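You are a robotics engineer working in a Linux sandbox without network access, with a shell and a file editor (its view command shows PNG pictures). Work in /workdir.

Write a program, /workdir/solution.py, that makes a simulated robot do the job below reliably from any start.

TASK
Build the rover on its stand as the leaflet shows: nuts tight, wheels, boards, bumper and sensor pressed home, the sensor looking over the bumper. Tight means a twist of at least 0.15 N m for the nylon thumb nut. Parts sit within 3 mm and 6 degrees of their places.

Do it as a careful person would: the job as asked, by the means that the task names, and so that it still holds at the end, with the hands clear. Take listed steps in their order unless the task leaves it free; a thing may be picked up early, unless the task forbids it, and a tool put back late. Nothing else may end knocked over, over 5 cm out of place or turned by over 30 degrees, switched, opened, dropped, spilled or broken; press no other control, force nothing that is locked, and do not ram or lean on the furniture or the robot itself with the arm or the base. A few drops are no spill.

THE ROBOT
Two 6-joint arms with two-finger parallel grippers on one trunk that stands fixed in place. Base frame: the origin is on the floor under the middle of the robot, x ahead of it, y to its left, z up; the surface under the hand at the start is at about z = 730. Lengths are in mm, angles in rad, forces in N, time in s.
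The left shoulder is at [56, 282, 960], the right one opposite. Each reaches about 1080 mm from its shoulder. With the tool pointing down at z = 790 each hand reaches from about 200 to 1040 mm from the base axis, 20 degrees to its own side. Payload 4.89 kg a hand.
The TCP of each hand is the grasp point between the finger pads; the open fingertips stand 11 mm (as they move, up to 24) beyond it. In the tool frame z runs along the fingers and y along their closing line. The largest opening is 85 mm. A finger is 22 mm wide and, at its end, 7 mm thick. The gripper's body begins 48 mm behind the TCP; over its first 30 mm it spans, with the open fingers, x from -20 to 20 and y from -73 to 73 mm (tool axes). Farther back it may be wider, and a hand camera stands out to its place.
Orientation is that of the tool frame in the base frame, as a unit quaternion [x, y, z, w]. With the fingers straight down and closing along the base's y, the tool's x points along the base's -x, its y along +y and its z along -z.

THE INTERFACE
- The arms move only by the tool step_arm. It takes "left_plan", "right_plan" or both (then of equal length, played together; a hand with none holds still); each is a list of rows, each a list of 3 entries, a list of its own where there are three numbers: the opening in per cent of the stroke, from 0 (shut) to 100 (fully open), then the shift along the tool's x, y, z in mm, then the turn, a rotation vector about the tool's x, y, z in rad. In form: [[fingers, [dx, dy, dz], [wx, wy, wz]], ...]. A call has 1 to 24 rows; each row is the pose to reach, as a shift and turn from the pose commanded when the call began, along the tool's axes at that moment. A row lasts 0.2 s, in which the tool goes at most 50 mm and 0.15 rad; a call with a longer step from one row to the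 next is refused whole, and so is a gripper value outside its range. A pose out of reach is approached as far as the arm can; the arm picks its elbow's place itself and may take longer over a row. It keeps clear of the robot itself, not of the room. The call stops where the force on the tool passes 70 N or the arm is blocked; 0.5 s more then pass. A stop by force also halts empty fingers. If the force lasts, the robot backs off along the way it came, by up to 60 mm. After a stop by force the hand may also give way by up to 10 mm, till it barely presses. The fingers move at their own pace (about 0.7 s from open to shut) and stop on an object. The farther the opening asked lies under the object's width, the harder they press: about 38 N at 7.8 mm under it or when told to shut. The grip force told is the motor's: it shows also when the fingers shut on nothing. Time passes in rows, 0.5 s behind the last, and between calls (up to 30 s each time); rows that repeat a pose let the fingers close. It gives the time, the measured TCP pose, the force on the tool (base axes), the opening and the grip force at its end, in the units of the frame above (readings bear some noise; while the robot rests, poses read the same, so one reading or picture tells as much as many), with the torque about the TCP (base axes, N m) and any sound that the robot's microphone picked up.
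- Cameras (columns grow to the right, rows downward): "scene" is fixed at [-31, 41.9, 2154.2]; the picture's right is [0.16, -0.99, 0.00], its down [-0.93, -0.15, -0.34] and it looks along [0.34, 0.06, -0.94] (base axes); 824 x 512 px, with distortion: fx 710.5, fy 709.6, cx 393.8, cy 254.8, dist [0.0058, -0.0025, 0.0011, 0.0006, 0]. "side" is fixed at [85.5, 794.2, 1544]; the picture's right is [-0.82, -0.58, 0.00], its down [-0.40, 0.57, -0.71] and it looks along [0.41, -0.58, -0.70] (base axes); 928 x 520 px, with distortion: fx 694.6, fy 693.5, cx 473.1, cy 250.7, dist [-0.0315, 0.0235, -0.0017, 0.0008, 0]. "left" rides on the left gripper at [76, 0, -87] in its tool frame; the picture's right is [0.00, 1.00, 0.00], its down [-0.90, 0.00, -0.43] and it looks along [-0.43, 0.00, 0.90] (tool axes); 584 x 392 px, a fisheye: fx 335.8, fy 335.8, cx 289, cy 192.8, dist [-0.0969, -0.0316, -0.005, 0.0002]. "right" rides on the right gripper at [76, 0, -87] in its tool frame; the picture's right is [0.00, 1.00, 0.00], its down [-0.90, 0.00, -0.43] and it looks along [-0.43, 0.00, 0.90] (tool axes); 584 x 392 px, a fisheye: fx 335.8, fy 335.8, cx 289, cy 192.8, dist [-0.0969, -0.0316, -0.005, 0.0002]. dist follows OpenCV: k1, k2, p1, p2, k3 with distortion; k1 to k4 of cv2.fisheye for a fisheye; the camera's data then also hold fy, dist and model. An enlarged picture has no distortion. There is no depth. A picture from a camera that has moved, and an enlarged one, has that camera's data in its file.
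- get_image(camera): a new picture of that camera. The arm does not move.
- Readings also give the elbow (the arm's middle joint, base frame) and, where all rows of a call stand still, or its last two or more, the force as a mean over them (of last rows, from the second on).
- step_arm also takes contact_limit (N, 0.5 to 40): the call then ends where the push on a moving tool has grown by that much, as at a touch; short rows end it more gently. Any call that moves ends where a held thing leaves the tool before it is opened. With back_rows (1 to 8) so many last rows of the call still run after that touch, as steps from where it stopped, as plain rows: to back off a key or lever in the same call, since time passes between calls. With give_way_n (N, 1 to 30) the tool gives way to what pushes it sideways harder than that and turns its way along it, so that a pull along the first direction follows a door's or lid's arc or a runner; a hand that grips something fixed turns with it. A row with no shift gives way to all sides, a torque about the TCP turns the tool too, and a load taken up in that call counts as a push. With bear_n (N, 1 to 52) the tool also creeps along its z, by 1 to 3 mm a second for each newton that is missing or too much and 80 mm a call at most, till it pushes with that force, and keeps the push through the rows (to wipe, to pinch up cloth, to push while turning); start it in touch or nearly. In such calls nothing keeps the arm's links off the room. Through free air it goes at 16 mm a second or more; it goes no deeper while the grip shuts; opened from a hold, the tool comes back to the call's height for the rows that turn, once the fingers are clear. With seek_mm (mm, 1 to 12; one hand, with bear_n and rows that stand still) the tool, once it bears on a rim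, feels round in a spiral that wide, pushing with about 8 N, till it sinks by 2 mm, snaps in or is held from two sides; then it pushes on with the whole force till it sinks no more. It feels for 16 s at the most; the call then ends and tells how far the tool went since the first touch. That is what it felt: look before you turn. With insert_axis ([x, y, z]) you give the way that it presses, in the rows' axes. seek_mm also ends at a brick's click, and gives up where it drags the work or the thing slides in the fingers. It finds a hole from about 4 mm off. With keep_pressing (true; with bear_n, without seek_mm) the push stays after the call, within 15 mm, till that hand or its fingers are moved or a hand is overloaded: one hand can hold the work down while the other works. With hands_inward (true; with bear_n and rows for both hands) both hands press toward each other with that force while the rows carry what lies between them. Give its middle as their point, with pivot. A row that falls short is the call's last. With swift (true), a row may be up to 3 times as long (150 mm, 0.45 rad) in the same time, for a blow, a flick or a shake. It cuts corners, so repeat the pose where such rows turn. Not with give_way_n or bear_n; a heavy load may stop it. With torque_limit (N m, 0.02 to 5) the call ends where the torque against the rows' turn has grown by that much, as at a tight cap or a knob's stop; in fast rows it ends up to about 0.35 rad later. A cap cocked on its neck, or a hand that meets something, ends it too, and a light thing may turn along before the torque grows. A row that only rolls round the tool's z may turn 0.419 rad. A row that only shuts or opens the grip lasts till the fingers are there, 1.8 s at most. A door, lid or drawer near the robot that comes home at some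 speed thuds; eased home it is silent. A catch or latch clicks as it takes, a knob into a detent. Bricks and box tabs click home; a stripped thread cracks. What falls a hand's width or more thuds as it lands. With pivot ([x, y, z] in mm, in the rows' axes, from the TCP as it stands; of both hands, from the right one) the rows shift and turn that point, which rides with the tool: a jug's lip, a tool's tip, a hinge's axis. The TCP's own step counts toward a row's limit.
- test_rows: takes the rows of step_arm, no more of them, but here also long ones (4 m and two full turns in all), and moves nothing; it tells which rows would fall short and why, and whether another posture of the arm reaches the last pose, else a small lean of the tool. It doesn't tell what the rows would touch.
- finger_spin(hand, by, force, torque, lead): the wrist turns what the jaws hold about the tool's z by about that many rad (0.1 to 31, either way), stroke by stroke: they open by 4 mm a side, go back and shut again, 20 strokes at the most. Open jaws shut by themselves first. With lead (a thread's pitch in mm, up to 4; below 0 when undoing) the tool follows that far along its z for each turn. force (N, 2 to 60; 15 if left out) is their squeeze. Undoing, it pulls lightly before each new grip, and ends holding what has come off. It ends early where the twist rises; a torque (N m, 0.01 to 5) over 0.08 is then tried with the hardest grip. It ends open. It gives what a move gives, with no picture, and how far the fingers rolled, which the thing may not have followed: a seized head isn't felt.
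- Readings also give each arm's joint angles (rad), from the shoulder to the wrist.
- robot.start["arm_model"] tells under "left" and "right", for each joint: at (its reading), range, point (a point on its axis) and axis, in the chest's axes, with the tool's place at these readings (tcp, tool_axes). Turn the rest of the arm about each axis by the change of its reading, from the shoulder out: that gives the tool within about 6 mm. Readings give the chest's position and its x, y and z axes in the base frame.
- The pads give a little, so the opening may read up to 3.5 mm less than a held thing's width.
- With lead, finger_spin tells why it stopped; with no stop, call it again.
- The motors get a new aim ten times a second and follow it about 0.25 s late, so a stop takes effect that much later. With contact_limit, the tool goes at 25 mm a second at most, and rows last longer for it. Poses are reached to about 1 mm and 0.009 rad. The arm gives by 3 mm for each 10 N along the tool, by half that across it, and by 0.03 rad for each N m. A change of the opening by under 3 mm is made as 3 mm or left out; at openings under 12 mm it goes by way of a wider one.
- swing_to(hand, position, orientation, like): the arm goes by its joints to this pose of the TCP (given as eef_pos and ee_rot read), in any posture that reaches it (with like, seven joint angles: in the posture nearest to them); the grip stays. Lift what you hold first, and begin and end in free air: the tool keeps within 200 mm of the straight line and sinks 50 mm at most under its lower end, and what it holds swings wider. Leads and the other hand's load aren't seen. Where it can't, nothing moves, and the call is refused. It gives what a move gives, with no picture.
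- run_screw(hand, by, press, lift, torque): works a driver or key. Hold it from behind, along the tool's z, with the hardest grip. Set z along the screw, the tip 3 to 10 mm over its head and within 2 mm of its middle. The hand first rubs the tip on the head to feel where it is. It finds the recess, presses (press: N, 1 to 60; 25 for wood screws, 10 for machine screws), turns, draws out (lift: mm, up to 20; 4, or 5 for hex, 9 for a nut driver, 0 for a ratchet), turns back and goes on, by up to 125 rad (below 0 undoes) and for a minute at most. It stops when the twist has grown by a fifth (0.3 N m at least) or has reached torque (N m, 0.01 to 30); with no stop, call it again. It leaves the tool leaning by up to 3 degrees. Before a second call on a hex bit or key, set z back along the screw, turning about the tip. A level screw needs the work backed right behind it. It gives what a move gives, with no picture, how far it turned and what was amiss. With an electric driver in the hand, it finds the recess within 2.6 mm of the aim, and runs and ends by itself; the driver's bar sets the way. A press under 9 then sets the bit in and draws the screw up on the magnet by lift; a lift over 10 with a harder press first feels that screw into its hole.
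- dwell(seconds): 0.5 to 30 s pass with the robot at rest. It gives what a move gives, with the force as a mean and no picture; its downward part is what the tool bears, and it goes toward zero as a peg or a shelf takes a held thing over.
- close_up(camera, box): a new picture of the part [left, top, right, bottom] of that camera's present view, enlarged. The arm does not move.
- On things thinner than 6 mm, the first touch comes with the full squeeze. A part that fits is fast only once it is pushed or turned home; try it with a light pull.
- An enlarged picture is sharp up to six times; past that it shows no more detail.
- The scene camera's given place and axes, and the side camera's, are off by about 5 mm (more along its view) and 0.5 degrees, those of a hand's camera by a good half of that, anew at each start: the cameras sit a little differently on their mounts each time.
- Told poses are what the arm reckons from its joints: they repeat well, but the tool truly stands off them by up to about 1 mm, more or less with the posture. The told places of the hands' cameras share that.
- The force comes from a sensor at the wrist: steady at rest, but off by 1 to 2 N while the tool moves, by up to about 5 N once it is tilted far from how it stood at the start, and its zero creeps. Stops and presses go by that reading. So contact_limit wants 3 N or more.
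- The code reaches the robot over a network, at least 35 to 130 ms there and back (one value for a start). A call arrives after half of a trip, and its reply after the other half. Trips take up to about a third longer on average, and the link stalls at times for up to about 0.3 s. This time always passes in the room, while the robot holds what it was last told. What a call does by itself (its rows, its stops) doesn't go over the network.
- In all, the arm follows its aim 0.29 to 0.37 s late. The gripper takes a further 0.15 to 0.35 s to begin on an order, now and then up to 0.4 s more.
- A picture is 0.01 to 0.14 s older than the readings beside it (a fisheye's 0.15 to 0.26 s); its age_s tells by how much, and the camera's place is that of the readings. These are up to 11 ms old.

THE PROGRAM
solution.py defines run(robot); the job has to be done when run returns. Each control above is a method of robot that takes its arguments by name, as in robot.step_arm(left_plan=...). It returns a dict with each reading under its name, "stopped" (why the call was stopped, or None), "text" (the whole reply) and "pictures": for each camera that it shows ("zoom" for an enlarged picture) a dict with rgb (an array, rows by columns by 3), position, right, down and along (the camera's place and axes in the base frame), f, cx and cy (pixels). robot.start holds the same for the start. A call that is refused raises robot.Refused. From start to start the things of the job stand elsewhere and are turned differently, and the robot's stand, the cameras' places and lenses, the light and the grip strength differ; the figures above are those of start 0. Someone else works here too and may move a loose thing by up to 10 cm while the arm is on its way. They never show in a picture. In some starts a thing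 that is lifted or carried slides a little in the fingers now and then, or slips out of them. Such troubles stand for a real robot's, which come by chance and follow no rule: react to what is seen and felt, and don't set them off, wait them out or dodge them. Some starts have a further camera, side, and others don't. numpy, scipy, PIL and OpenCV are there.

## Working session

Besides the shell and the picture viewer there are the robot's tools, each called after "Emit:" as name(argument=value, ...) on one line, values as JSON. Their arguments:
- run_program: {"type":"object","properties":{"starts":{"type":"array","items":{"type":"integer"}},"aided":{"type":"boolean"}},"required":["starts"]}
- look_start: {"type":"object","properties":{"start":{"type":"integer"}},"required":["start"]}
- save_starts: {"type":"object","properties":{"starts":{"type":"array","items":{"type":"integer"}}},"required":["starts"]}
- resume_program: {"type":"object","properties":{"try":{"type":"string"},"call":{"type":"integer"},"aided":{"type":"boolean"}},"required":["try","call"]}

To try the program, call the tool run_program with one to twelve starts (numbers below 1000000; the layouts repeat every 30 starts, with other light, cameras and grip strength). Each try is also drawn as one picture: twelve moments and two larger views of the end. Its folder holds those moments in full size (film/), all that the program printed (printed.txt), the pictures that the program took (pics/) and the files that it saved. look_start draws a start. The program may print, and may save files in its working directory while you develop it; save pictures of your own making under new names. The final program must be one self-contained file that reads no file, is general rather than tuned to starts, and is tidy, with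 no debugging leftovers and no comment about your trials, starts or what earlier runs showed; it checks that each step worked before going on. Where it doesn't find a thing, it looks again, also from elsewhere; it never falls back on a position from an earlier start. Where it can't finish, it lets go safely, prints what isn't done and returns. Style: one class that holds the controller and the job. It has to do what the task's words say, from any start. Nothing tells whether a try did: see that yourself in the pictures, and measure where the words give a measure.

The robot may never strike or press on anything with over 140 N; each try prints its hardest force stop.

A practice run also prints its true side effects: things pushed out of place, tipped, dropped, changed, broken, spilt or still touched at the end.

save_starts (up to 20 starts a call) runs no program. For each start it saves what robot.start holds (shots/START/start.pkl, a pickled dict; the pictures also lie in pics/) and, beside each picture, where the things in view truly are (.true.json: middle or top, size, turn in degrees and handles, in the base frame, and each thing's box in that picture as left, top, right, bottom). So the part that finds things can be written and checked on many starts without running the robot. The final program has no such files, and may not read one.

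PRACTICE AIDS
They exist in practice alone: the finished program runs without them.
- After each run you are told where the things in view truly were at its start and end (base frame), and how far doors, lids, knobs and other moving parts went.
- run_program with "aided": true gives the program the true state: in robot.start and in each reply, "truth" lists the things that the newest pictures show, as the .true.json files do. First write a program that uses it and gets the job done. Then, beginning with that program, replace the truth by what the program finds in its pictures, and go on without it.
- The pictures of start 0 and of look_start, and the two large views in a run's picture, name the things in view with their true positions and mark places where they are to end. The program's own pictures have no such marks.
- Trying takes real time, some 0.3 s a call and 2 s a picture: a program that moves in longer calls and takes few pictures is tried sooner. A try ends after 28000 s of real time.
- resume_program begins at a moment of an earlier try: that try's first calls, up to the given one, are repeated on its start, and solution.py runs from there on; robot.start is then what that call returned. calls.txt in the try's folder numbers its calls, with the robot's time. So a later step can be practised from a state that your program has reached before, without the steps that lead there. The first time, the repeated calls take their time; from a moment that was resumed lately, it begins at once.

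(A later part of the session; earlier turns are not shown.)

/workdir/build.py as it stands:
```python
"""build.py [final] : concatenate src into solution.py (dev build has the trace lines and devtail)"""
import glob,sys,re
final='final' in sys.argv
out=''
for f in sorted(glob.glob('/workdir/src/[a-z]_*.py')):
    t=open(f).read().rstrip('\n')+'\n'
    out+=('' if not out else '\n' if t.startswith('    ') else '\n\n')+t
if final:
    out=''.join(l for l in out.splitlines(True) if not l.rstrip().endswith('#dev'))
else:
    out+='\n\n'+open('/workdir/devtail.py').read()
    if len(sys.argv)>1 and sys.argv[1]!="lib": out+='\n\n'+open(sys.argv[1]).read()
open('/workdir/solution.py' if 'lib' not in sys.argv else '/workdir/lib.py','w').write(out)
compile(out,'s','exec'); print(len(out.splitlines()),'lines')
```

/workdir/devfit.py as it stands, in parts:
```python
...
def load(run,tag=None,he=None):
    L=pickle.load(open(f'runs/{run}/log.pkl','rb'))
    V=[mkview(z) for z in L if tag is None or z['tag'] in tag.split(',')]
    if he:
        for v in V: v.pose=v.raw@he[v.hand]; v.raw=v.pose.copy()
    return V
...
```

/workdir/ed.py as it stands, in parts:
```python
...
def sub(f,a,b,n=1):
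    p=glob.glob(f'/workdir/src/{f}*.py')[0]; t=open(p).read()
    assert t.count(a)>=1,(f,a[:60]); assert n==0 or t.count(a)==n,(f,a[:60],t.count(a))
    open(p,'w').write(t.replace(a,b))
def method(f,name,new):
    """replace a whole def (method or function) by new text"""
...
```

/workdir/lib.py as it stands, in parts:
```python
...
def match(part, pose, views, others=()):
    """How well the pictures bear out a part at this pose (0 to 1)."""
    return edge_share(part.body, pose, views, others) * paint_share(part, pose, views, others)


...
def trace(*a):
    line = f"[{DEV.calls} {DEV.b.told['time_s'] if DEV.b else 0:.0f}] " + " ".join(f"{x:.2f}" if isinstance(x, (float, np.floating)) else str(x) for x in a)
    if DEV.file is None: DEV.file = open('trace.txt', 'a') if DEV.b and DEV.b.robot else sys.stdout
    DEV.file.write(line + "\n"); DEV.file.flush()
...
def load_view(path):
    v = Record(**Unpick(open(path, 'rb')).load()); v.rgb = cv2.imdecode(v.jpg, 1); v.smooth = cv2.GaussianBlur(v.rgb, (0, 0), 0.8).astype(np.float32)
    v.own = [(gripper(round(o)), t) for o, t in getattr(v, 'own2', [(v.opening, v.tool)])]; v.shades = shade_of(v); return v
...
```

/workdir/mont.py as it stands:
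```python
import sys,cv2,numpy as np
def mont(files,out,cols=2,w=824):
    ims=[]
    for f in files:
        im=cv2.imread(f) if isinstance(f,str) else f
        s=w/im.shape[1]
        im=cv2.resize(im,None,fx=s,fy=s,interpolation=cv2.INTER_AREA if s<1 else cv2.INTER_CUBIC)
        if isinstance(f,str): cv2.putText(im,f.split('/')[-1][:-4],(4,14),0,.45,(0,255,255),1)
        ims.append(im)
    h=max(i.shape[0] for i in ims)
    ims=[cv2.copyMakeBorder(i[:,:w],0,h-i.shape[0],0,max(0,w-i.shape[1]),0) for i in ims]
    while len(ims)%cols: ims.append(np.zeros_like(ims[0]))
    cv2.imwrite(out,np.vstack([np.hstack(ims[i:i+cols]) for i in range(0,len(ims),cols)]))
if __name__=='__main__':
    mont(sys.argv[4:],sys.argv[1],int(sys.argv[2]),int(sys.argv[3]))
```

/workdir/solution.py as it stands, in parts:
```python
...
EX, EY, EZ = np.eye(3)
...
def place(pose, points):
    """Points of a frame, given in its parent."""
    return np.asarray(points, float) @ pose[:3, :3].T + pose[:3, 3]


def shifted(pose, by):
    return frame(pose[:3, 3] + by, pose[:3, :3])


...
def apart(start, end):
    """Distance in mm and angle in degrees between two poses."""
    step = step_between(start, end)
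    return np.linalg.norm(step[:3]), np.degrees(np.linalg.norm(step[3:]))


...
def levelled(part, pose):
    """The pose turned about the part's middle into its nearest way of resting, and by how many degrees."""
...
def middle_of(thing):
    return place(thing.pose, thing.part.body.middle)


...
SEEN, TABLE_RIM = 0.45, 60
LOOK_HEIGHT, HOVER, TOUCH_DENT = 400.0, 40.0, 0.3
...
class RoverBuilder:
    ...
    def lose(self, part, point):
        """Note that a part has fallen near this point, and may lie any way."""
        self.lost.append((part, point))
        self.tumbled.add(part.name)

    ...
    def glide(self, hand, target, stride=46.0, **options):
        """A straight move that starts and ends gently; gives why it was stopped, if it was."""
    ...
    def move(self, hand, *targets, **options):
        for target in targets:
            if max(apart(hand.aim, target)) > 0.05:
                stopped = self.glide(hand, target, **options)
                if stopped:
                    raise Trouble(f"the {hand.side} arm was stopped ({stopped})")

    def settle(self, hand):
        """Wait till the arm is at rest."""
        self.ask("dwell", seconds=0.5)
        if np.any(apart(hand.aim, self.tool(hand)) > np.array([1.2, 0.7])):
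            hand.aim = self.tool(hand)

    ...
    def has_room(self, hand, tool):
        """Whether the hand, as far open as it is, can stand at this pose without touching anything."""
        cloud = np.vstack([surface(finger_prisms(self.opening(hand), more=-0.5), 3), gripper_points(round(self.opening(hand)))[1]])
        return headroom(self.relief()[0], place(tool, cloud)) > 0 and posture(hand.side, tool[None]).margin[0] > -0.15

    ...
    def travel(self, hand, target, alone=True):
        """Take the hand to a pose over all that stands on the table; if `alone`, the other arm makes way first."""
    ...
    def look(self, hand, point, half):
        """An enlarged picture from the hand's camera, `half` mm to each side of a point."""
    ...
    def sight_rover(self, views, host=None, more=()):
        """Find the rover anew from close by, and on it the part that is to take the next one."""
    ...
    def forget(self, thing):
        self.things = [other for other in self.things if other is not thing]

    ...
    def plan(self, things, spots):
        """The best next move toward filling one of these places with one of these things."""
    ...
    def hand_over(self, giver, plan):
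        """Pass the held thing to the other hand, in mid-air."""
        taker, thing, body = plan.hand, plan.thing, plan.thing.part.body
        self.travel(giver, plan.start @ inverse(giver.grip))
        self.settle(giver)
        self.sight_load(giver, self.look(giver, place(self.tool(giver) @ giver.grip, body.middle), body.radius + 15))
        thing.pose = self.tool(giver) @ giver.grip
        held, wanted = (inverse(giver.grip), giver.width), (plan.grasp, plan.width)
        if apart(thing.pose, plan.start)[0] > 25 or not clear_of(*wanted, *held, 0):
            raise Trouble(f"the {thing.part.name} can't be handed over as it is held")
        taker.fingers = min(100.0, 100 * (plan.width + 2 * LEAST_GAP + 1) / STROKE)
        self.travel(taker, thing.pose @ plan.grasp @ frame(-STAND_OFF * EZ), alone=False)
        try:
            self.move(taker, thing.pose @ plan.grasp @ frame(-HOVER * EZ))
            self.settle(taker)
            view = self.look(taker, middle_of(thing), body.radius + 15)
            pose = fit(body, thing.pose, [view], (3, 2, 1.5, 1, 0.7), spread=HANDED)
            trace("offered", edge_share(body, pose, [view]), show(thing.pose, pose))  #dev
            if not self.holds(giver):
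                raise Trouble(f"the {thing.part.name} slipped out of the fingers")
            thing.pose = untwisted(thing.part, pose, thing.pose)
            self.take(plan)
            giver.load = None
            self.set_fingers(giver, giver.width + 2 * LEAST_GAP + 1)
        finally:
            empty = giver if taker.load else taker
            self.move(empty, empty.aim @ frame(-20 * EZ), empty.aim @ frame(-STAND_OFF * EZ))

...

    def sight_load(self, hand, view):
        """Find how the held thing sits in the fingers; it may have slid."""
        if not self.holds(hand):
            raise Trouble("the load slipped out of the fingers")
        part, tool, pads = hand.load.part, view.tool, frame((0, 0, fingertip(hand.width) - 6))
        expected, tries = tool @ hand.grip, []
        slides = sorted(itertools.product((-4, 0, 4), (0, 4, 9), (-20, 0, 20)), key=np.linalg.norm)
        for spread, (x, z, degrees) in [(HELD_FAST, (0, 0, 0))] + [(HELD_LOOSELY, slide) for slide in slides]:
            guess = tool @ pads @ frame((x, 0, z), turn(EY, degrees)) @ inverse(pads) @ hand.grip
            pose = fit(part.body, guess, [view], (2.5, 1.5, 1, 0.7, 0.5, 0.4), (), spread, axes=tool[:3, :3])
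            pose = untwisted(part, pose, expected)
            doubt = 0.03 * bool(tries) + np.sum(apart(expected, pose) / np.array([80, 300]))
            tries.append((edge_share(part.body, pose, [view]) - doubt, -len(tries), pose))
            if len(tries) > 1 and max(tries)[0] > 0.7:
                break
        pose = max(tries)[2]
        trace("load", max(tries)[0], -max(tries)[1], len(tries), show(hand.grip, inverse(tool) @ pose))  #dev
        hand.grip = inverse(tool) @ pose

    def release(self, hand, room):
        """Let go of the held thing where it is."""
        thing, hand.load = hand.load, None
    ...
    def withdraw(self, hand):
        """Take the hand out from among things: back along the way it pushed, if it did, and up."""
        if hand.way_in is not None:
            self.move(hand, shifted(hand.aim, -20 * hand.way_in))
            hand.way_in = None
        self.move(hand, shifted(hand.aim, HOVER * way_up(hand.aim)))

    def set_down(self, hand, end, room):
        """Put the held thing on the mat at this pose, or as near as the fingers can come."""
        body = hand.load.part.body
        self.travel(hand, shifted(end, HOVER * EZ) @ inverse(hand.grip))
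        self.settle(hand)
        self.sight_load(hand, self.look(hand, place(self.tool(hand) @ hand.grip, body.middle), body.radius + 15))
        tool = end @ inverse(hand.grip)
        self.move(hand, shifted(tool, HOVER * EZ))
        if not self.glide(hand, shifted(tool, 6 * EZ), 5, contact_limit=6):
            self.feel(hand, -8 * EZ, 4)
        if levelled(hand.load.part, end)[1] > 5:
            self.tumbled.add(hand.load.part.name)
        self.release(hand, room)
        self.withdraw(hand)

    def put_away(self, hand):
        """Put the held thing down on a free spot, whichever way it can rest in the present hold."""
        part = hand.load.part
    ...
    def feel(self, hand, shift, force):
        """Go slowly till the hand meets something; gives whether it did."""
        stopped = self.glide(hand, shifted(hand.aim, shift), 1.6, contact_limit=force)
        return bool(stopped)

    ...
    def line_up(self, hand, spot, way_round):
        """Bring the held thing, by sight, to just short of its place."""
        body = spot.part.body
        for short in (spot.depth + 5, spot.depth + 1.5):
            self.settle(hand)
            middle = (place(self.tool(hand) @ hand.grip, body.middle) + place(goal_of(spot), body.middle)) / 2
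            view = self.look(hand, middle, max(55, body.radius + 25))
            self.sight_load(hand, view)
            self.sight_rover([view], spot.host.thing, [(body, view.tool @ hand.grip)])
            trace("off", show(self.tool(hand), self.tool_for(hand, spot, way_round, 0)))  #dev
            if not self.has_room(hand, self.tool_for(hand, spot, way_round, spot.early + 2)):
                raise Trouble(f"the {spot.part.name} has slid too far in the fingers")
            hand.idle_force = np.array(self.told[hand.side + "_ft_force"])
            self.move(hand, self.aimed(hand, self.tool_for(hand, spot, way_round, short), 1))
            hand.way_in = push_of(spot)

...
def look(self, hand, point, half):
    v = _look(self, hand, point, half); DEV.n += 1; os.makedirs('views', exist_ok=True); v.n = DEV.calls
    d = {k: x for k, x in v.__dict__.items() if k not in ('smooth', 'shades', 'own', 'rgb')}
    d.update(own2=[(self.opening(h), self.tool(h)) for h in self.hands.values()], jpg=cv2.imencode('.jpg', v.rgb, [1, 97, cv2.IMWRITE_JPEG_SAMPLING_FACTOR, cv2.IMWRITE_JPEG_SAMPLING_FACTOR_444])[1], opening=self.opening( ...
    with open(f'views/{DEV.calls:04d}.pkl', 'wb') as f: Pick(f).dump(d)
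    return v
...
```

```bash
cd /workdir; cat runs/024_start20/trace.txt | cut -c1-230; ls runs/024_start20 runs/024_start20/views; sed -n 440,475p runs/024_start20/calls.txt | cut -c1-200
```

```text
[432 912] CHECKPOINT survey cpu 2 wall 0
[441 930] reconsider nut [0.8  0.4  0.79 0.8  0.32 0.78 0.3  0.29] [113.  34. 111. 112.   5. 106.   0.  -2.] [ 0.59 -1.52  0.49 -5.47 -3.64 -4.77] tilt 0.00
[441 930] PLAN nut left cost 0.00 w 22.60 rooms 4.00 4.00 spot [669.19 -14.41 800.58] z [-0.  0. -1.] [-0.  0. -1.] tip [0.  0.  2.5]
[444 938] hover nut 0.76 0.81 [ 0.04 -0.03  0.    0.    0.    0.  ]
[446 944] gripped 22.00 22.60 32.40 [0.1, 0.1, -0.2]
[452 955] load 0.19 0 28 [0.09 0.65 0.02 0.   0.   0.  ]
[452 955] rover 0.91 [ 0.2  -0.37 -1.15  0.   -0.03  0.1 ]
[452 955] off [ -0.26   0.52 -30.67   0.19  -0.39  -0.04]
[455 959] load 0.25 0 28 [-0.15  0.77  0.    0.    0.    0.  ]
[455 959] rover 0.93 [-0.02 -0.03 -0.2   0.   -0.01 -0.01]
[455 959] off [ -0.44   0.69 -14.28  -0.09   0.03   0.53]
[457 964] in 5.78 [ 0.06 -0.11 -5.78 -0.09  0.03 -0.05] [ 0.4 -0.4  1.1]
[458 966] pressed 8  0.50 [-1.1  0.3  7.5]
[461 971] CHECKPOINT move cpu 16 wall 73
[466 984] rover 0.82 [-0.02  0.49  0.3  -0.01 -0.    0.24]
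[466 984] nut [0.12 0.1  0.1  0.12 0.11] [0.83 3.62 6.08 6.83 7.44]
[466 984] TROUBLE the nut doesn't sit properly on its stud 
[466 984] CHECKPOINT move cpu 17 wall 82
[469 988] CHECKPOINT move cpu 17 wall 85
[472 992] gone nut 0.04
[472 992] TROUBLE the nut has been moved 
[472 992] CHECKPOINT move cpu 20 wall 91
[474 997] CHECKPOINT move cpu 20 wall 94
[477 1000] found nut 0.58 [664.33   2.38 807.61] up [-0.    0.04  1.  ]
[477 1000] CHECKPOINT move cpu 22 wall 99
[487 1020] reconsider nut [0.64 0.36 0.63 0.66 0.66 0.66 0.62 0.65 0.66] [77. 19. 74. 81. 80. 79. 72. 77. 80.] [  0.04  -0.3   -0.53  -3.98   0.07 -11.79] tilt 1.58
[487 1020] PLAN nut left cost 0.00 w 22.60 rooms 4.00 4.00 shift [616.   188.   741.27] z [ 0.   -0.03 -1.  ] [ 0. -0. -1.] tip [0.  0.  2.5]
[490 1028] hover nut 0.57 0.61 [-0.02  0.18 -0.23  1.65 -0.16  0.01]
[492 1033] gripped 22.40 22.60 32.60 [0.1, -0.3, 0.5]
[494 1036] weight [ 0.6 -0.4  0.2]
[498 1044] load 0.79 0 2 [1.27 1.2  0.13 0.01 0.02 0.  ]
[503 1054] CHECKPOINT move cpu 28 wall 154
[512 1069] reconsider nut [0.81 0.39 0.8  0.81 0.8  0.8  0.81 0.79 0.81] [112.  31. 112. 112. 113. 111. 113. 110. 112.] [-0.11  0.4   0.14 -0.18  0.06  8.78] tilt 0.00
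[512 1069] PLAN nut left cost 0.00 w 22.60 rooms 4.00 4.00 spot [813.35 -14.24 799.25] z [-0.  0. -1.] [-0.  0. -1.] tip [0.  0.  2.5]
[515 1076] hover nut 0.76 0.79 [ 0.08 -0.07  0.    0.    0.    0.  ]
[517 1082] gripped 22.40 22.60 32.60 [-0.2, 0.3, 0.5]
[522 1090] load 0.96 0 2 [-1.55  0.09 -0.07  0.    0.02 -0.  ]
[522 1090] rover 0.97 [-0.13 -0.11  0.07 -0.01 -0.   -0.13]
[522 1090] off [  0.96  -1.88 -28.82   0.16  -0.17   0.02]
[525 1094] load 0.95 0 2 [-0.03 -0.04  0.03 -0.    0.01 -0.  ]
[525 1094] rover 0.95 [-0.08 -0.14  0.05 -0.01 -0.    0.1 ]
[525 1094] off [ -1.05  -0.23 -14.14  -0.13   0.2   -0.28]
[527 1098] in 5.64 [ 0.35  0.27 -5.64  0.   -0.2   0.22] [ 0.  -0.1  0.4]
[528 1100] pressed 8  -0.00 [-1.6  0.6  7.4]
[531 1105] CHECKPOINT move cpu 38 wall 210
[535 1116] rover 0.95 [ 0.25  0.15 -0.27  0.    0.01 -0.12]
[535 1116] nut [0.16 0.69 0.72 0.71 0.71] [-2.72  5.89  6.01  6.05  6.07]
[548 1149] rover 0.95 [ 0.33  0.61 -0.07  0.    0.01  0.34]
[548 1149] nut [0.51 0.56 0.55 0.6  0.58] [3.89 4.58 4.68 4.91 5.09]
[561 1182] rover 0.94 [ 0.16  0.81 -0.07  0.    0.01 -0.27]
[561 1182] nut [0.8  0.8  0.8  0.8  0.71] [3.46 3.49 3.51 3.53 3.92]
[574 1217] rover 0.94 [-0.03  0.4   0.16  0.    0.    0.27]
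[574 1217] nut [0.74 0.76 0.77 0.74 0.35] [2.18 2.23 2.29 2.47 5.21]
[587 1250] rover 0.95 [ 0.23 -0.16 -0.18 -0.    0.01  0.36]
[587 1250] nut [0.7  0.69 0.71 0.33 0.28] [0.82 0.88 1.04 3.35 7.88]
[600 1300] rover 0.95 [-0.12  0.56 -0.05  0.    0.01  0.41]
[600 1300] nut [0.61 0.61 0.59 0.32 0.29] [-0.05  0.05  0.52  4.08  8.37]
[602 1304] STOP stopped in row 4 (right hand): the torque grew by the amount asked; the commanded pose is now the measured one [ 0.65 66.2 ]
[603 1305] twist 0.15 0.08 22.00 33.20 [1.1, -1.4, 0.5]
[604 1307] twist 0.19 0.09 22.00 32.50 [0.6, 1.1, 0.4]
[605 1308] twist 0.23 0.10 22.00 32.70 [0.4, 1.1, 0.7]
[606 1310] twist 0.27 0.12 22.00 32.90 [-0.1, 0.5, 1.3]
[607 1311] twist 0.31 0.12 22.00 33.20 [-0.5, -0.3, 0.3]
[608 1312] twist 0.35 0.16 22.00 33.00 [-1.6, -2.9, 0.8]
[609 1314] twist 0.39 0.15 22.00 32.70 [1.3, -1.8, 0.7]
[610 1315] twist 0.43 0.17 22.00 32.70 [0.6, -1.6, -0.1]
[611 1316] twist 0.47 0.19 22.00 32.90 [-1.9, -3.4, 1.1]
[612 1318] twist 0.51 0.20 22.00 32.60 [0.8, -2.3, 0.3]
[613 1319] twist 0.55 0.22 22.00 33.20 [-1.9, -3.4, 1.3]
[614 1320] twist 0.59 0.21 22.00 32.90 [-0.2, -1.6, 0.7]
[615 1322] twist 0.63 0.23 22.00 32.70 [0.5, -1.9, 0.4]
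[618 1326] rover 0.95 [-0.23  0.45  0.21  0.    0.   -0.69]
[618 1326] nut [0.6  0.62 0.65 0.32 0.27] [-0.04  0.08  0.38  4.33  8.11]
[619 1328] CHECKPOINT move cpu 40 wall 508
[620 1335] STOP None [6.48 0.47]
[630 1349] reconsider nut [0.64 0.45 0.65 0.63 0.28 0.23 0.63 0.45 0.63] [ 79.  34.  81.  79.  -7. -15.  79.  34.  77.] [   0.32   -0.35   -0.     30.84 -177.26   -0.  ] tilt 90.00
[630 1349] PLAN nut left cost 3.31 w 22.60 rooms 4.00 2.00 shift [616.   188.   741.27] z [ 0.08 -0.86 -0.5 ] [ 0.43  0.25 -0.87] tip [3.75 0.   5.49]
[633 1359] hover nut 0.51 0.46 [-0.04 -0.28  0.01 -0.   -0.    0.05]
[635 1364] gripped 22.40 22.60 33.10 [1.5, 1.6, -0.5]
[639 1371] load 0.72 0 2 [ 0.2   1.    0.08 -0.02  0.04  0.01]
[644 1381] CHECKPOINT move cpu 47 wall 553
[653 1395] reconsider nut [0.73 0.41 0.74 0.7  0.35 0.69 0.71 0.71 0.7 ] [95. 37. 97. 88. 10. 86. 91. 92. 89.] [  1.43   1.36  -0.98  -0.48   0.38 178.14] tilt 0.00
[653 1395] PLAN nut left cost 0.00 w 22.60 rooms 4.00 4.00 spot [669.73 -12.53 799.36] z [-0. -0. -1.] [-0.  0. -1.] tip [0.  0.  2.5]
[656 1402] hover nut 0.68 0.76 [-0.09 -0.07 -0.    0.    0.    0.  ]
[658 1408] gripped 22.00 22.60 32.80 [0.1, -0.3, 0.6]
[664 1420] load 0.62 1 28 [-0.27 -0.9  -1.71 -0.02  0.26  0.  ]
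[664 1420] rover 0.93 [-0.41 -0.44 -0.18  0.   -0.01 -0.11]
[664 1420] off [ -0.11  -0.54 -29.92  -0.36   0.09  -0.32]
[667 1424] load 0.88 1 2 [ 0.49  0.27 -0.91  0.02 -0.98 -0.  ]
[667 1424] rover 0.93 [ 0.05 -0.2  -0.16  0.   -0.01 -0.03]
[667 1424] off [ -1.31  -0.16 -15.51   0.43  -0.68   0.22]
[669 1428] in 8.71 [ 0.09 -0.06 -8.71  0.04 -0.39  0.21] [-0.2 -0.5  0.4]
[670 1430] sought 7 4.71 [ 0.19  0.24 -4.71  0.04 -0.39  0.21] [-1.6  0.5  6.2]
[671 1432] pressed 8  -0.00 [-1.9  0.8  8. ]
[674 1437] CHECKPOINT move cpu 56 wall 613
[678 1446] rover 0.86 [ 0.58  0.72  0.44 -0.01 -0.   -0.13]
[678 1446] nut [0.21 0.85 0.85 0.86 0.86] [-0.15  5.53  5.55  5.57  5.58]
[691 1477] rover 0.89 [-0.8  -0.38  0.09 -0.01 -0.   -1.3 ]
[691 1477] nut [0.91 0.91 0.91 0.91 0.91] [4.62 4.67 4.67 4.68 4.69]
[704 1509] rover 0.88 [-0.05  0.41  0.02 -0.01  0.   -0.65]
[704 1509] nut [0.88 0.88 0.88 0.88 0.88] [3.75 3.76 3.76 3.77 3.78]
[717 1541] rover 0.89 [-0.57  0.4   0.01 -0.01  0.   -0.65]
[717 1541] nut [0.89 0.89 0.89 0.89 0.89] [2.73 2.74 2.75 2.76 2.8 ]
[730 1574] rover 0.88 [-0.39  0.29 -0.15 -0.01  0.   -0.43]
[730 1574] nut [0.86 0.87 0.86 0.86 0.25] [1.77 1.78 1.79 1.8  9.99]
[743 1605] rover 0.88 [-0.49  0.64 -0.02 -0.01  0.   -0.4 ]
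[743 1605] nut [0.88 0.87 0.87 0.88 0.31] [ 0.8   0.81  0.82  0.9  10.21]
[756 1653] rover 0.88 [-0.7   0.59 -0.14 -0.01  0.   -0.53]
[756 1653] nut [0.89 0.89 0.89 0.27 0.34] [-0.2  -0.19 -0.17  3.83  9.69]
[760 1669] STOP stopped in row 15 (left hand): the torque grew by the amount asked; the commanded pose is now the measured one [ 0.72 29.31]
[761 1671] twist 0.74 0.09 22.00 33.10 [1.3, -3.1, 0.5]
[762 1672] twist 0.78 0.08 22.00 32.90 [-0.2, -0.3, 0.8]
[763 1673] twist 0.82 0.09 22.00 32.70 [-0.2, -0.1, 0.4]
[764 1675] twist 0.86 0.11 22.00 33.40 [1.4, -3.1, 0.7]
[765 1676] twist 0.90 0.14 22.00 32.70 [-0.2, -0.3, 0.5]
[766 1678] twist 0.94 0.15 22.00 33.00 [-0.6, -4.0, 0.6]
[767 1679] twist 0.98 0.16 22.00 33.10 [-0.1, -1.0, 0.3]
[768 1680] twist 1.02 0.21 22.00 33.00 [-0.4, -0.5, 0.4]
[769 1682] twist 1.06 0.20 22.00 32.60 [0.0, -0.2, 0.3]
[770 1683] twist 1.10 0.27 22.00 32.60 [-0.4, -0.1, 0.5]
[773 1687] rover 0.89 [-0.31  0.36  0.1  -0.01  0.   -0.52]
[773 1687] nut [0.88 0.88 0.88 0.24 0.39] [-0.41 -0.4  -0.37  4.61  9.68]
[774 1689] CHECKPOINT move cpu 59 wall 972
[781 1702] rover 0.90 [ 0.13 -0.28  0.16  0.02 -0.    0.03]
[781 1702] last wheel 0.66 [ 0.12 -0.63  0.24  0.06 -0.01  0.22]
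[781 1702] last wheel 0.55 [ 0.1  -0.45  0.2  -0.06  0.01  0.02]
[781 1702] last wheel 0.63 [-0.13 -0.2   0.31  0.04 -0.    0.01]
[781 1702] last wheel 0.50 [-0.07 -0.41  0.22 -0.06  0.   -0.14]
[781 1702] last deck 0.90 [-0.    0.   -0.    0.03 -0.01  0.  ]
[781 1702] last nut 0.90 [-0.06 -0.24  0.07  0.02  0.    0.  ]
[781 1702] last nut 0.91 [-0.23 -0.4  -0.05  0.02 -0.01  0.  ]
runs/024_start20:
calls.txt
ck
film
film.png
pics
printed.txt
solution.py
trace.txt
views

runs/024_start20/views:
0435.pkl
0438.pkl
0441.pkl
0444.pkl
0452.pkl
0455.pkl
0466.pkl
0472.pkl
0477.pkl
0481.pkl
0484.pkl
0487.pkl
0490.pkl
0498.pkl
0506.pkl
0509.pkl
0512.pkl
0515.pkl
0522.pkl
0525.pkl
0535.pkl
0548.pkl
0561.pkl
0574.pkl
0587.pkl
0600.pkl
0618.pkl
0624.pkl
0627.pkl
0630.pkl
0633.pkl
0639.pkl
0647.pkl
0650.pkl
0653.pkl
0656.pkl
0664.pkl
0667.pkl
0678.pkl
0691.pkl
0704.pkl
0717.pkl
0730.pkl
0743.pkl
0756.pkl
0773.pkl
0777.pkl
0781.pkl
440 930.4 s dwell
441 930.5 s close_up
442 937.4 s step_arm
443 938.5 s dwell
444 938.6 s close_up
445 942.0 s step_arm
446 943.6 s step_arm
447 945.1 s step_arm
448 946.8 s step_arm
449 950.4 s step_arm
450 954.0 s step_arm
451 955.1 s dwell
452 955.2 s close_up
453 958.0 s step_arm
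454 959.1 s dwell
455 959.2 s close_up
456 961.8 s step_arm
457 964.0 s step_arm
458 966.4 s step_arm
459 967.6 s step_arm
460 969.6 s step_arm
461 971.2 s step_arm
462 975.3 s step_arm
463 978.9 s step_arm
464 982.9 s step_arm
465 984.0 s dwell
466 984.1 s close_up
467 985.5 s dwell
468 986.6 s dwell
469 988.2 s step_arm
470 991.1 s step_arm
471 992.2 s dwell
472 992.3 s close_up
473 996.1 s dwell
474 997.2 s dwell
475 999.4 s step_arm
```

```bash
cd /workdir; python3 build.py lib; python3 sv.py 024_start20 444,452r,455r,466r,477r,664r 3 584
```

```text
2274 lines
```

View /workdir/v/a.png

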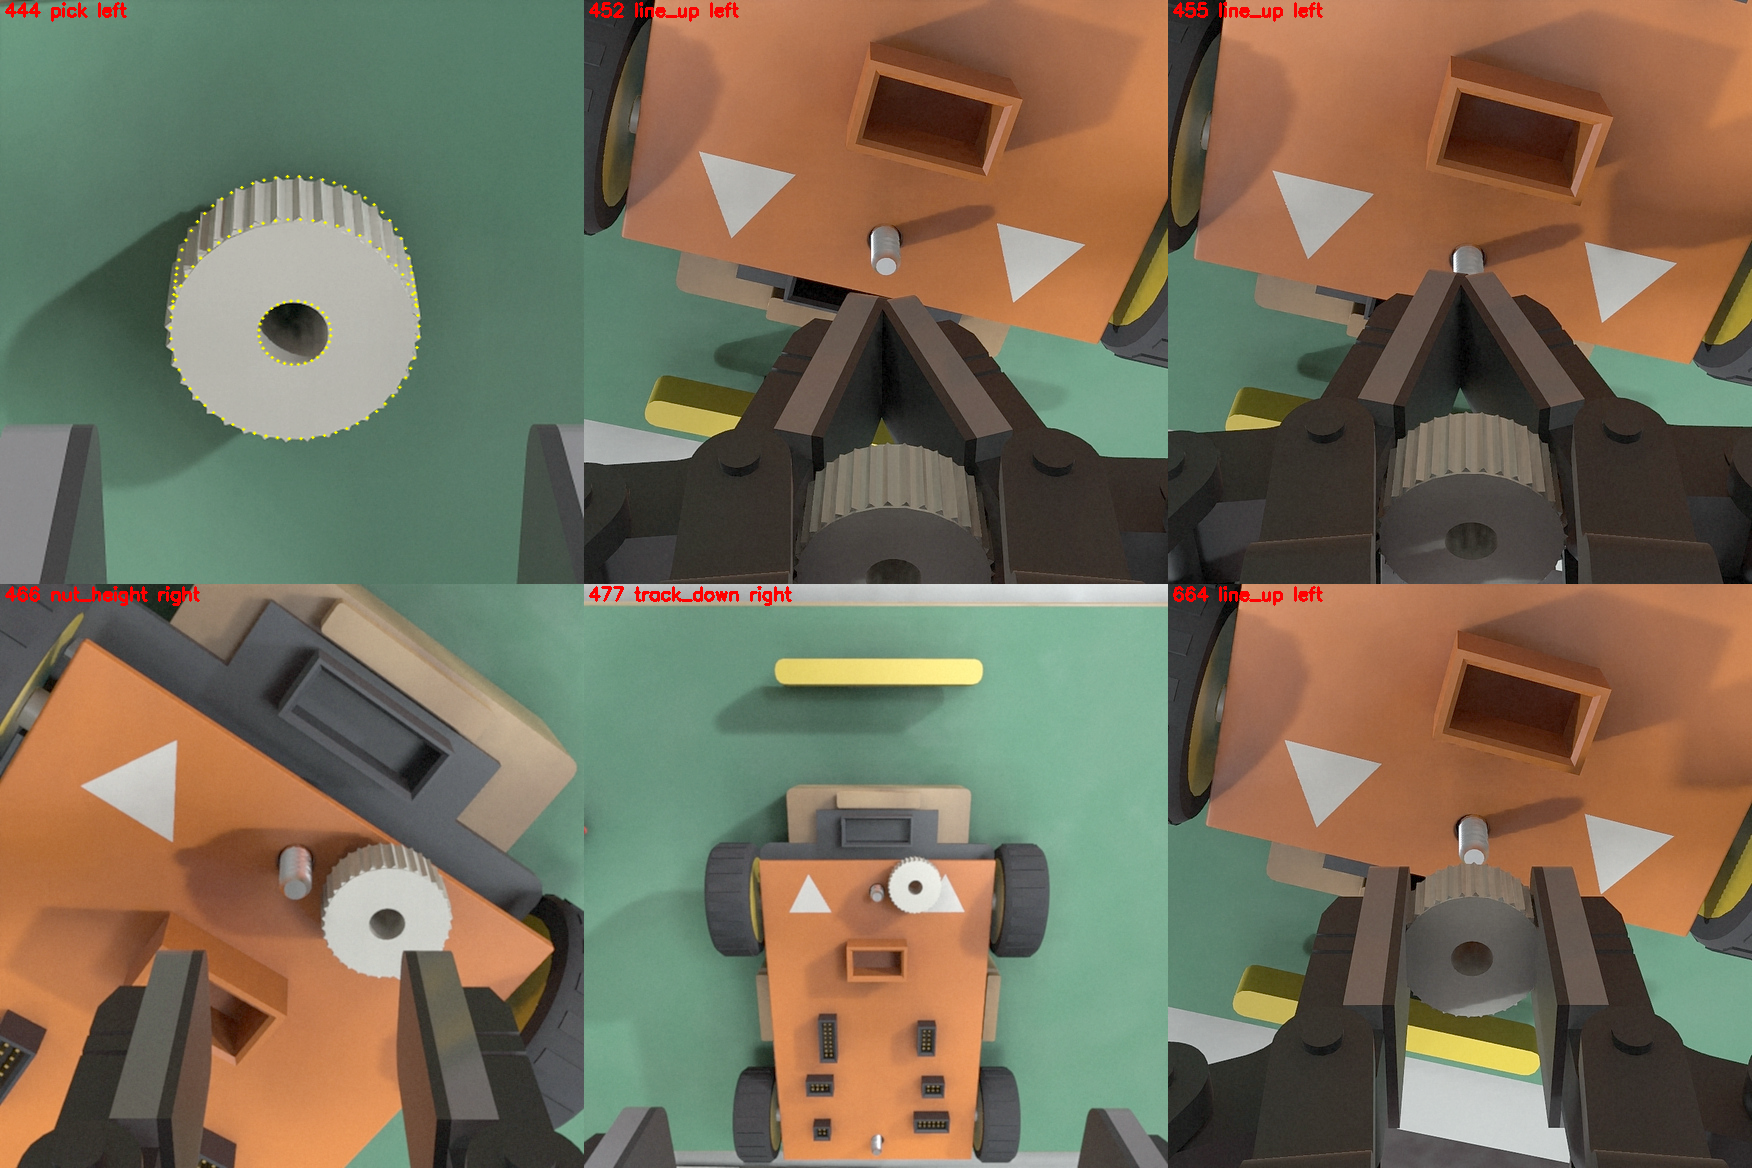

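```bash
cd /workdir; cat > t10.py <<'E'
import glob,re,collections,numpy as np
S=collections.defaultdict(list)
for f in sorted(glob.glob('runs/0[12]*/trace.txt')):
    if int(f[5:8])<14: continue
    name=None
    for l in open(f):
        m=re.match(r'\[(\d+) \d+\] PLAN (.*?) (left|right)',l)
        if m: name=m.group(2)
        m=re.match(r'\[(\d+) \d+\] load (\S+) (\d+) (\d+) \[(.*)\]',l)
        if m: S[name].append((float(m.group(2)),f[5:16],int(m.group(1)),m.group(5)))
for k,v in S.items():
    v.sort(); print(k,len(v),'median',v[len(v)//2][0])
    for x in v[:5]: print('   ',x)
E
python3 t10.py; grep -h "load" runs/024_start20/trace.txt | head -3; sed -n 446,452p runs/024_start20/calls.txt; python3 - <<'E'
exec(open('/workdir/lib.py').read())
for n in (452,455,498,522,664,667):
    v=load_view(f'/workdir/runs/024_start20/views/{n:04d}.pkl'); print(n,v.opening)
E
```

```text
battery 28 median 0.98
    (0.91, '018_start16', 101, '-0.56  0.18  2.64 -0.01  0.67 -0.05')
    (0.95, '019_start23', 115, ' 0.22  0.28 -0.52  0.02  0.04 -0.13')
    (0.95, '019_start23', 139, '-0.37 -0.18 -0.48 -0.05 -0.05  0.01')
    (0.96, '018_start18', 91, ' 0.72  0.74  0.19  0.    0.03 -0.51')
    (0.96, '019_start22', 105, '-0.53  0.79 -0.05 -0.01  0.01 -0.03')
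motor 105 median 0.9
    (0.81, '023_start26', 270, ' 1.31  0.11  0.11 -0.01  0.   -0.29')
    (0.82, '018_start18', 121, '-1.42  0.89  0.09 -0.08  0.03  0.4 ')
    (0.82, '018_start18', 168, ' 1.9  -0.02  1.28  0.05  2.39 -0.16')
    (0.82, '019_start20', 171, ' 0.51  0.08  1.53  0.16 -0.02 -0.23')
    (0.83, '018_start18', 256, ' 1.29  0.96  2.35 -0.07 -0.28  0.09')
servo 11 median 0.89
    (0.76, '018_start16', 1221, ' 0.64 -0.03  0.11  0.   -0.04 -0.01')
    (0.79, '018_start16', 1224, '-0.16 -0.42  0.04  0.01 -0.02  0.02')
    (0.79, '022_start20', 480, '-2.74  0.23 -0.16  0.06 -0.01 -0.17')
    (0.81, '018_start16', 266, '-0.27 -0.52  0.01  0.01 -0.03 -0.03')
    (0.85, '019_start20', 232, '-0.42  0.2   0.03 -0.01 -0.02  0.01')
wheel 91 median 0.82
    (0.56, '023_start25', 424, ' 0.2   0.33 -0.82 -0.   -0.42  0.03')
    (0.58, '023_start24', 460, '-0.68  0.18 -0.31  0.18 -0.05 -0.18')
    (0.67, '023_start27', 281, ' 0.14 -0.05 -2.44 -0.2   0.64  0.2 ')
    (0.71, '023_start24', 463, ' 0.83 -0.03 -1.41  0.11  0.21 -0.11')
    (0.71, '023_start25', 560, ' 1.65 -0.42 -0.12  0.22  0.34 -0.22')
deck 26 median 0.89
    (0.79, '023_start24', 595, ' 0.7   0.97 -0.03  0.09 -0.11  0.1 ')
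    (0.79, '023_start27', 452, '-0.12 -0.72  0.16  0.2  -0.04  0.09')
    (0.83, '018_start16', 430, ' 0.13  0.17 -0.14 -0.04 -0.12 -0.02')
    (0.83, '023_start25', 639, '-0.1  -0.81  0.14 -0.17  0.1  -0.53')
    (0.84, '023_start25', 615, '-0.05 -0.44  0.46 -0.12  0.1  -0.32')
nut 139 median 0.86
    (0.19, '024_start20', 452, '0.09 0.65 0.02 0.   0.   0.  ')
    (0.25, '024_start20', 455, '-0.15  0.77  0.    0.    0.    0.  ')
    (0.52, '018_start19', 482, '-4.2   0.54 -0.5   0.04 -2.57  0.02')
    (0.56, '018_start16', 945, '-0.36 -0.1  -0.02  0.01  0.    0.  ')
    (0.62, '018_start16', 686, ' 0.22 -0.77 -0.3  -0.04 -0.5   0.  ')
controller 9 median 0.88
    (0.86, '018_start16', 1102, ' 0.18  0.39  1.86  0.02  0.81 -0.09')
    (0.86, '019_start21', 844, ' 0.62 -0.56  0.03 -0.05 -0.01  0.15')
    (0.88, '019_start21', 847, ' 0.    0.27  0.07 -0.04  0.02 -0.02')
    (0.88, '019_start22', 535, ' 1.19 -0.29 -0.89 -0.03  0.81  0.07')
    (0.88, '019_start22', 561, ' 0.66  0.43 -0.09 -0.03 -0.01  0.06')
receiver 15 median 0.89
    (0.69, '018_start19', 287, '-0.49  0.12 -0.12  0.31  1.63 -0.55')
    (0.76, '019_start22', 585, '-0.03 -0.63 -0.06 -0.05 -0.01  0.16')
    (0.76, '023_start24', 356, '-0.63  0.03 -0.05 -0.05  0.01  0.48')
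    (0.8, '019_start22', 588, ' 0.26 -0.24 -0.96 -0.28 -0.67  0.22')
    (0.83, '019_start21', 921, '-0.65 -0.22 -0.39  0.1   0.92  0.14')
motor driver 7 median 0.92
    (0.71, '019_start20', 252, '-0.33  0.46  0.02  0.05 -0.   -0.38')
    (0.86, '018_start16', 1190, ' 0.02  0.55 -0.01  0.07 -0.   -0.51')
    (0.88, '019_start21', 1037, '-1.06  0.01 -0.09 -0.11 -0.    0.51')
    (0.92, '018_start16', 1193, ' 0.08 -0.19  0.02  0.07  0.   -0.51')
    (0.93, '019_start21', 1060, '-0.11  0.24  0.    0.   -0.   -0.03')
sensor 9 median 0.95
    (0.88, '018_start19', 305, '-0.53 -0.36 -0.05 -0.07 -0.01  0.21')
    (0.9, '019_start21', 1376, '-1.39  0.38  0.26 -0.    0.09 -0.02')
    (0.92, '019_start21', 1351, ' 0.27 -0.14 -0.04 -0.    0.02 -0.06')
    (0.93, '019_start21', 1379, ' 0.09 -0.38  0.25 -0.03  0.1  -0.03')
    (0.95, '018_start16', 1247, ' 0.29 -0.55  0.    0.05  0.03 -0.37')
bumper 15 median 0.95
    (0.92, '018_start16', 1277, ' 0.5   0.34 -0.07 -0.01 -0.02  0.38')
    (0.93, '018_start16', 1280, ' 0.11  0.18 -0.11 -0.01 -0.03  0.15')
    (0.93, '022_start20', 510, '-0.14  0.04 -0.15  0.14 -1.95 -0.1 ')
    (0.95, '019_start21', 1400, ' 0.82  0.37  0.12 -0.01 -0.01  0.23')
    (0.95, '019_start21', 1484, ' 0.75  0.31  0.13 -0.   -0.02  0.14')
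[452 955] load 0.19 0 28 [0.09 0.65 0.02 0.   0.   0.  ]
[455 959] load 0.25 0 28 [-0.15  0.77  0.    0.    0.    0.  ]
[498 1044] load 0.79 0 2 [1.27 1.2  0.13 0.01 0.02 0.  ]
446 943.6 s step_arm
447 945.1 s step_arm
448 946.8 s step_arm
449 950.4 s step_arm
450 954.0 s step_arm
451 955.1 s dwell
452 955.2 s close_up
452 21.2
455 21.2
498 22.4
522 22.0
664 21.6
667 21.6
```

```bash
cd /workdir; cat > t10.py <<'E'
import glob,re,collections,numpy as np
for f in sorted(glob.glob('runs/0[12]*/trace.txt')):
    if int(f[5:8])<14: continue
    name=None; row=''
    for l in open(f):
        m=re.match(r'\[(\d+) \d+\] PLAN (.*?) (left|right).*(spot|shift).*tip \[(.*)\]',l)
        if m:
            if row: print(row)
            name=m.group(2); row=f"{f[5:16]} {m.group(1)} {m.group(3)} {m.group(4)} tip {m.group(5).split()}" if name=='nut' else ''
        if name=='nut':
            m=re.match(r'\[(\d+) \d+\] gripped (\S+) \S+ (\S+)',l)
            if m: row+=f" open {m.group(2)} F {m.group(3)} |"
            m=re.match(r'\[(\d+) \d+\] load (\S+) (\d+) (\d+) \[(.*)\]',l)
            if m and row.count('z')<3: row+=" z"+m.group(5).split()[2]
    if row: print(row)
E
python3 t10.py | cut -c1-150
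```

```text
018_start16 447 left shift tip ['0.17', '0.', '8.71'] open 22.80 F 28.60 | z0.1
018_start16 471 left spot tip ['0.', '0.', '2.5'] open 22.80 F 29.00 | z0.04 z0.05 z0.03
018_start16 532 right spot tip ['0.', '0.', '4.'] open 23.20 F 29.00 |
018_start16 556 right spot tip ['0.', '0.', '4.'] open 22.00 F 29.00 | z-1.07 z-0.01 z-0.08
018_start16 615 left shift tip ['0.95', '0.', '8.05'] open 22.80 F 28.50 | z0.93
018_start16 640 left spot tip ['0.', '0.', '2.5'] open 23.20 F 27.90 | z0. z0.04 z-0.01
018_start16 701 right spot tip ['0.', '0.', '4.'] open 22.50 F 29.20 |
018_start16 725 right shift tip ['0.', '0.', '11.'] open 22.80 F 28.60 | z-0.04
018_start16 749 right shift tip ['0.', '0.', '11.'] open 22.80 F 28.20 | z-0.04
018_start16 774 right spot tip ['0.', '0.', '7.'] open 22.80 F 28.70 | z-0.86 z-0.18
018_start16 832 right spot tip ['0.', '0.', '7.'] open 22.80 F 28.60 | z-1.31 z-0.02
018_start16 889 right spot tip ['0.', '0.', '7.'] open 22.50 F 29.00 | z-0.02 z-0.02
018_start16 933 right spot tip ['0.', '0.', '7.'] open 22.80 F 28.90 | z-0.01 z-0.02
018_start16 990 left shift tip ['0.17', '0.', '8.71'] open 22.80 F 28.50 | z0.12
018_start16 1015 left shift tip ['0.95', '0.', '8.05'] open 22.80 F 29.20 | z0.05
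018_start16 1038 left spot tip ['0.', '0.', '2.5'] open 23.20 F 29.20 | z0.02 z0.03 z0.02
018_start17 341 left shift tip ['0.', '0.', '2.5'] open 22.00 F 38.20 | z0.13
018_start17 514 left spot tip ['0.', '0.', '2.5'] open 22.70 F 38.30 | z0.06 z0.06 z-0.44
018_start17 577 right spot tip ['0.', '0.', '4.'] open 22.00 F 38.70 | z-0.02 z0. z-0.93
018_start17 636 right spot tip ['0.', '0.', '4.'] open 22.00 F 38.40 | z0.01 z0.02 z0.03
018_start18 315 left shift tip ['0.', '0.', '2.5'] open 21.90 F 45.60 | z-0.3
018_start18 514 left spot tip ['0.', '0.', '2.5'] open 23.50 F 44.80 | z-0. z0.01
018_start18 563 left spot tip ['0.', '0.', '2.5'] open 22.40 F 44.50 | z-1.25 z-0.02 z-0.01
018_start18 625 right spot tip ['0.', '0.', '2.5'] open 22.40 F 44.70 | z-0.11 z0.01 z-0.05
018_start19 471 left spot tip ['0.', '0.', '2.5'] open 22.70 F 36.50 | z-0.5 z-1.42 z-0.93
019_start20 441 left spot tip ['0.', '0.', '2.5'] open 22.40 F 32.60 | z-1.44 z-0.02
019_start20 501 left shift tip ['0.', '0.', '4.'] open 22.40 F 33.20 | z1.33
019_start20 559 left shift tip ['3.75', '0.', '5.49'] open 22.80 F 33.00 | z3.64
019_start21 334 left shift tip ['0.', '0.', '2.5'] open 22.80 F 37.40 | z0.
019_start21 599 left spot tip ['0.', '0.', '2.5'] open 22.10 F 36.90 | z-1.08 z-0.27
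019_start21 673 left spot tip ['0.', '0.', '2.5'] open 22.30 F 36.80 |
019_start21 719 left shift tip ['0.', '0.', '4.'] open 22.80 F 36.90 | z1.02
019_start21 743 left spot tip ['0.', '0.', '2.5'] open 23.30 F 36.50 | z-0.08 z-0.03
019_start21 790 right spot tip ['0.', '0.', '2.5'] open 22.10 F 36.50 | z-0.6 z0.02
019_start22 236 left shift tip ['0.', '0.', '2.5'] open 22.00 F 33.20 | z-0.07
019_start22 411 left spot tip ['0.', '0.', '2.5'] open 24.00 F 32.80 | z-0.02 z0.02
019_start22 457 left spot tip ['5.', '0.', '2.5'] open 22.80 F 32.90 | z0.04 z0.03
020_start20 441 left spot tip ['0.', '0.', '2.5'] open 22.80 F 33.00 | z-0.03 z0.02
021_start20 441 left spot tip ['0.', '0.', '2.5'] open 22.80 F 33.00 | z-0.07 z0.03
023_start24 640 left spot tip ['0.', '0.', '2.5'] open 23.50 F 33.00 |
023_start24 668 right shift tip ['0.95', '0.', '8.05'] open 22.90 F 33.10 | z-0.04
023_start24 695 right spot tip ['0.', '0.', '2.5'] open 23.50 F 32.60 | z0.03 z-0.01
023_start25 353 left shift tip ['0.', '0.', '2.5'] open 23.10 F 43.90 | z0.04
023_start25 659 left spot tip ['0.', '0.', '2.5'] open 23.10 F 43.70 | z0.06 z0.06
023_start26 291 left shift tip ['0.', '0.', '2.5'] open 22.80 F 38.00 | z1.6
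023_start26 467 left spot tip ['0.', '0.', '2.5'] open 23.20 F 37.90 |
023_start26 493 right spot tip ['0.', '0.', '2.5'] open 23.20 F 37.20 | z-0.07 z0.04
023_start27 497 left spot tip ['0.', '0.', '2.5'] open 23.80 F 30.80 | z0.05 z0.03
024_start20 441 left spot tip ['0.', '0.', '2.5'] open 22.00 F 32.40 | z0.02 z0.
024_start20 487 left shift tip ['0.', '0.', '2.5'] open 22.40 F 32.60 | z0.13
024_start20 512 left spot tip ['0.', '0.', '2.5'] open 22.40 F 32.60 | z-0.07 z0.03
024_start20 630 left shift tip ['3.75', '0.', '5.49'] open 22.40 F 33.10 | z0.08
024_start20 653 left spot tip ['0.', '0.', '2.5'] open 22.00 F 32.80 | z-1.71 z-0.91
```

```bash
cd /workdir; cp -r src src_024; cat ed.py; python3 - <<'E'
from ed import *
sub('k','''        """Find how the held thing sits in the fingers; it may have slid."""
''','''        """Find how the held thing sits in the fingers, where it may have slid; gives whether it shows there."""
''')
sub('k','''        hand.grip = inverse(tool) @ pose

    def release''','''        hand.grip = inverse(tool) @ pose
        return max(tries)[0] > 0.8 * SEEN

    def release''')
sub('k','''        self.sight_load(giver, self.look(giver, place(self.tool(giver) @ giver.grip, body.middle), body.radius + 15))
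        thing.pose = self.tool(giver) @ giver.grip
''','''        seen = self.sight_load(giver, self.look_at_load(giver))
        thing.pose = self.tool(giver) @ giver.grip
''')
sub('k','''        if apart(thing.pose, plan.start)[0] > 25 or not clear_of''','''        if not seen or apart(thing.pose, plan.start)[0] > 25 or not clear_of''')
sub('k','''        self.travel(giver, plan.start @ inverse(giver.grip))
        self.settle(giver)
''','''        self.travel(giver, plan.start @ inverse(giver.grip))
''')
sub('k','''    def sight_load(self''','''    def look_at_load(self, hand):
        self.settle(hand)
        body = hand.load.part.body
        return self.look(hand, place(self.tool(hand) @ hand.grip, body.middle), body.radius + 15)

    def sight_load(self''')
method('k','set_down','''    def set_down(self, hand, end, room):
        """Put the held thing on the mat at this pose, or as near as the fingers can come."""
        thing = hand.load
        self.travel(hand, shifted(end, HOVER * EZ) @ inverse(hand.grip))
        seen = self.sight_load(hand, self.look_at_load(hand))
        tool = end @ inverse(hand.grip)
        self.move(hand, shifted(tool, HOVER * EZ))
        if not self.glide(hand, shifted(tool, 6 * EZ), 5, contact_limit=6):
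            self.feel(hand, -8 * EZ, 4)
        if levelled(thing.part, end)[1] > 5:
            self.tumbled.add(thing.part.name)
        self.release(hand, room)
        if not seen:
            self.forget(thing)
            self.lose(thing.part, middle_of(thing))
        self.withdraw(hand)
''')
sub('k','''            self.sight_load(hand, view)
            self.sight_rover([view], spot.host.thing, [(body''','''            seen = self.sight_load(hand, view)
            self.sight_rover([view], spot.host.thing, [(body''')
sub('k','''            if not self.has_room(hand, self.tool_for''','''            if not seen or not self.has_room(hand, self.tool_for''')
E
cat xdrop.py | head -5; cat runs/023_start24/solution.py | tail -5
```

```text
import re,glob
def sub(f,a,b,n=1):
    p=glob.glob(f'/workdir/src/{f}*.py')[0]; t=open(p).read()
    assert t.count(a)>=1,(f,a[:60]); assert n==0 or t.count(a)==n,(f,a[:60],t.count(a))
    open(p,'w').write(t.replace(a,b))
def method(f,name,new):
    """replace a whole def (method or function) by new text"""
    p=glob.glob(f'/workdir/src/{f}*.py')[0]; t=open(p).read()
    m=re.search(r'^( *)def '+name+r'\(',t,re.M); ind=m.group(1)
    e=re.search(r'\n+(?= {0,%d}\S)'%len(ind),t[m.end():])
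    end=m.end()+e.start() if e else len(t.rstrip('\n'))
    new=new.strip('\n')
    open(p,'w').write(t[:m.start()]+new+t[end:] if new else t[:m.start()].rstrip('\n')+t[end:])
# dev: drop parts on purpose near the end of carries
DROP = Record(p=0.4, most=7, made=0, rng=None, only=None, seen={})
_pick, _play, _ask = RoverBuilder.pick, RoverBuilder.play, RoverBuilder.ask
def pick(self, plan):
    DEV.drop = None
        for key in k:
            if key.endswith('_plan'):
                for row in k[key][DEV.rows[0]:]: row[0] = DEV.rows[1]
    return _ask(self, control, **k)
RoverBuilder.pick, RoverBuilder.play, RoverBuilder.ask = pick, play, ask
```

```bash
cd /workdir; (cat xdrop.py; echo "DROP.p, DROP.only = 0.55, ('controller', 'receiver', 'motor driver', 'servo', 'sensor', 'bumper')") > x6.py; python3 build.py x6.py; python3 -m pyflakes solution.py 2>&1 | head
```

```text
2315 lines
python3.13: No module named pyflakes
```

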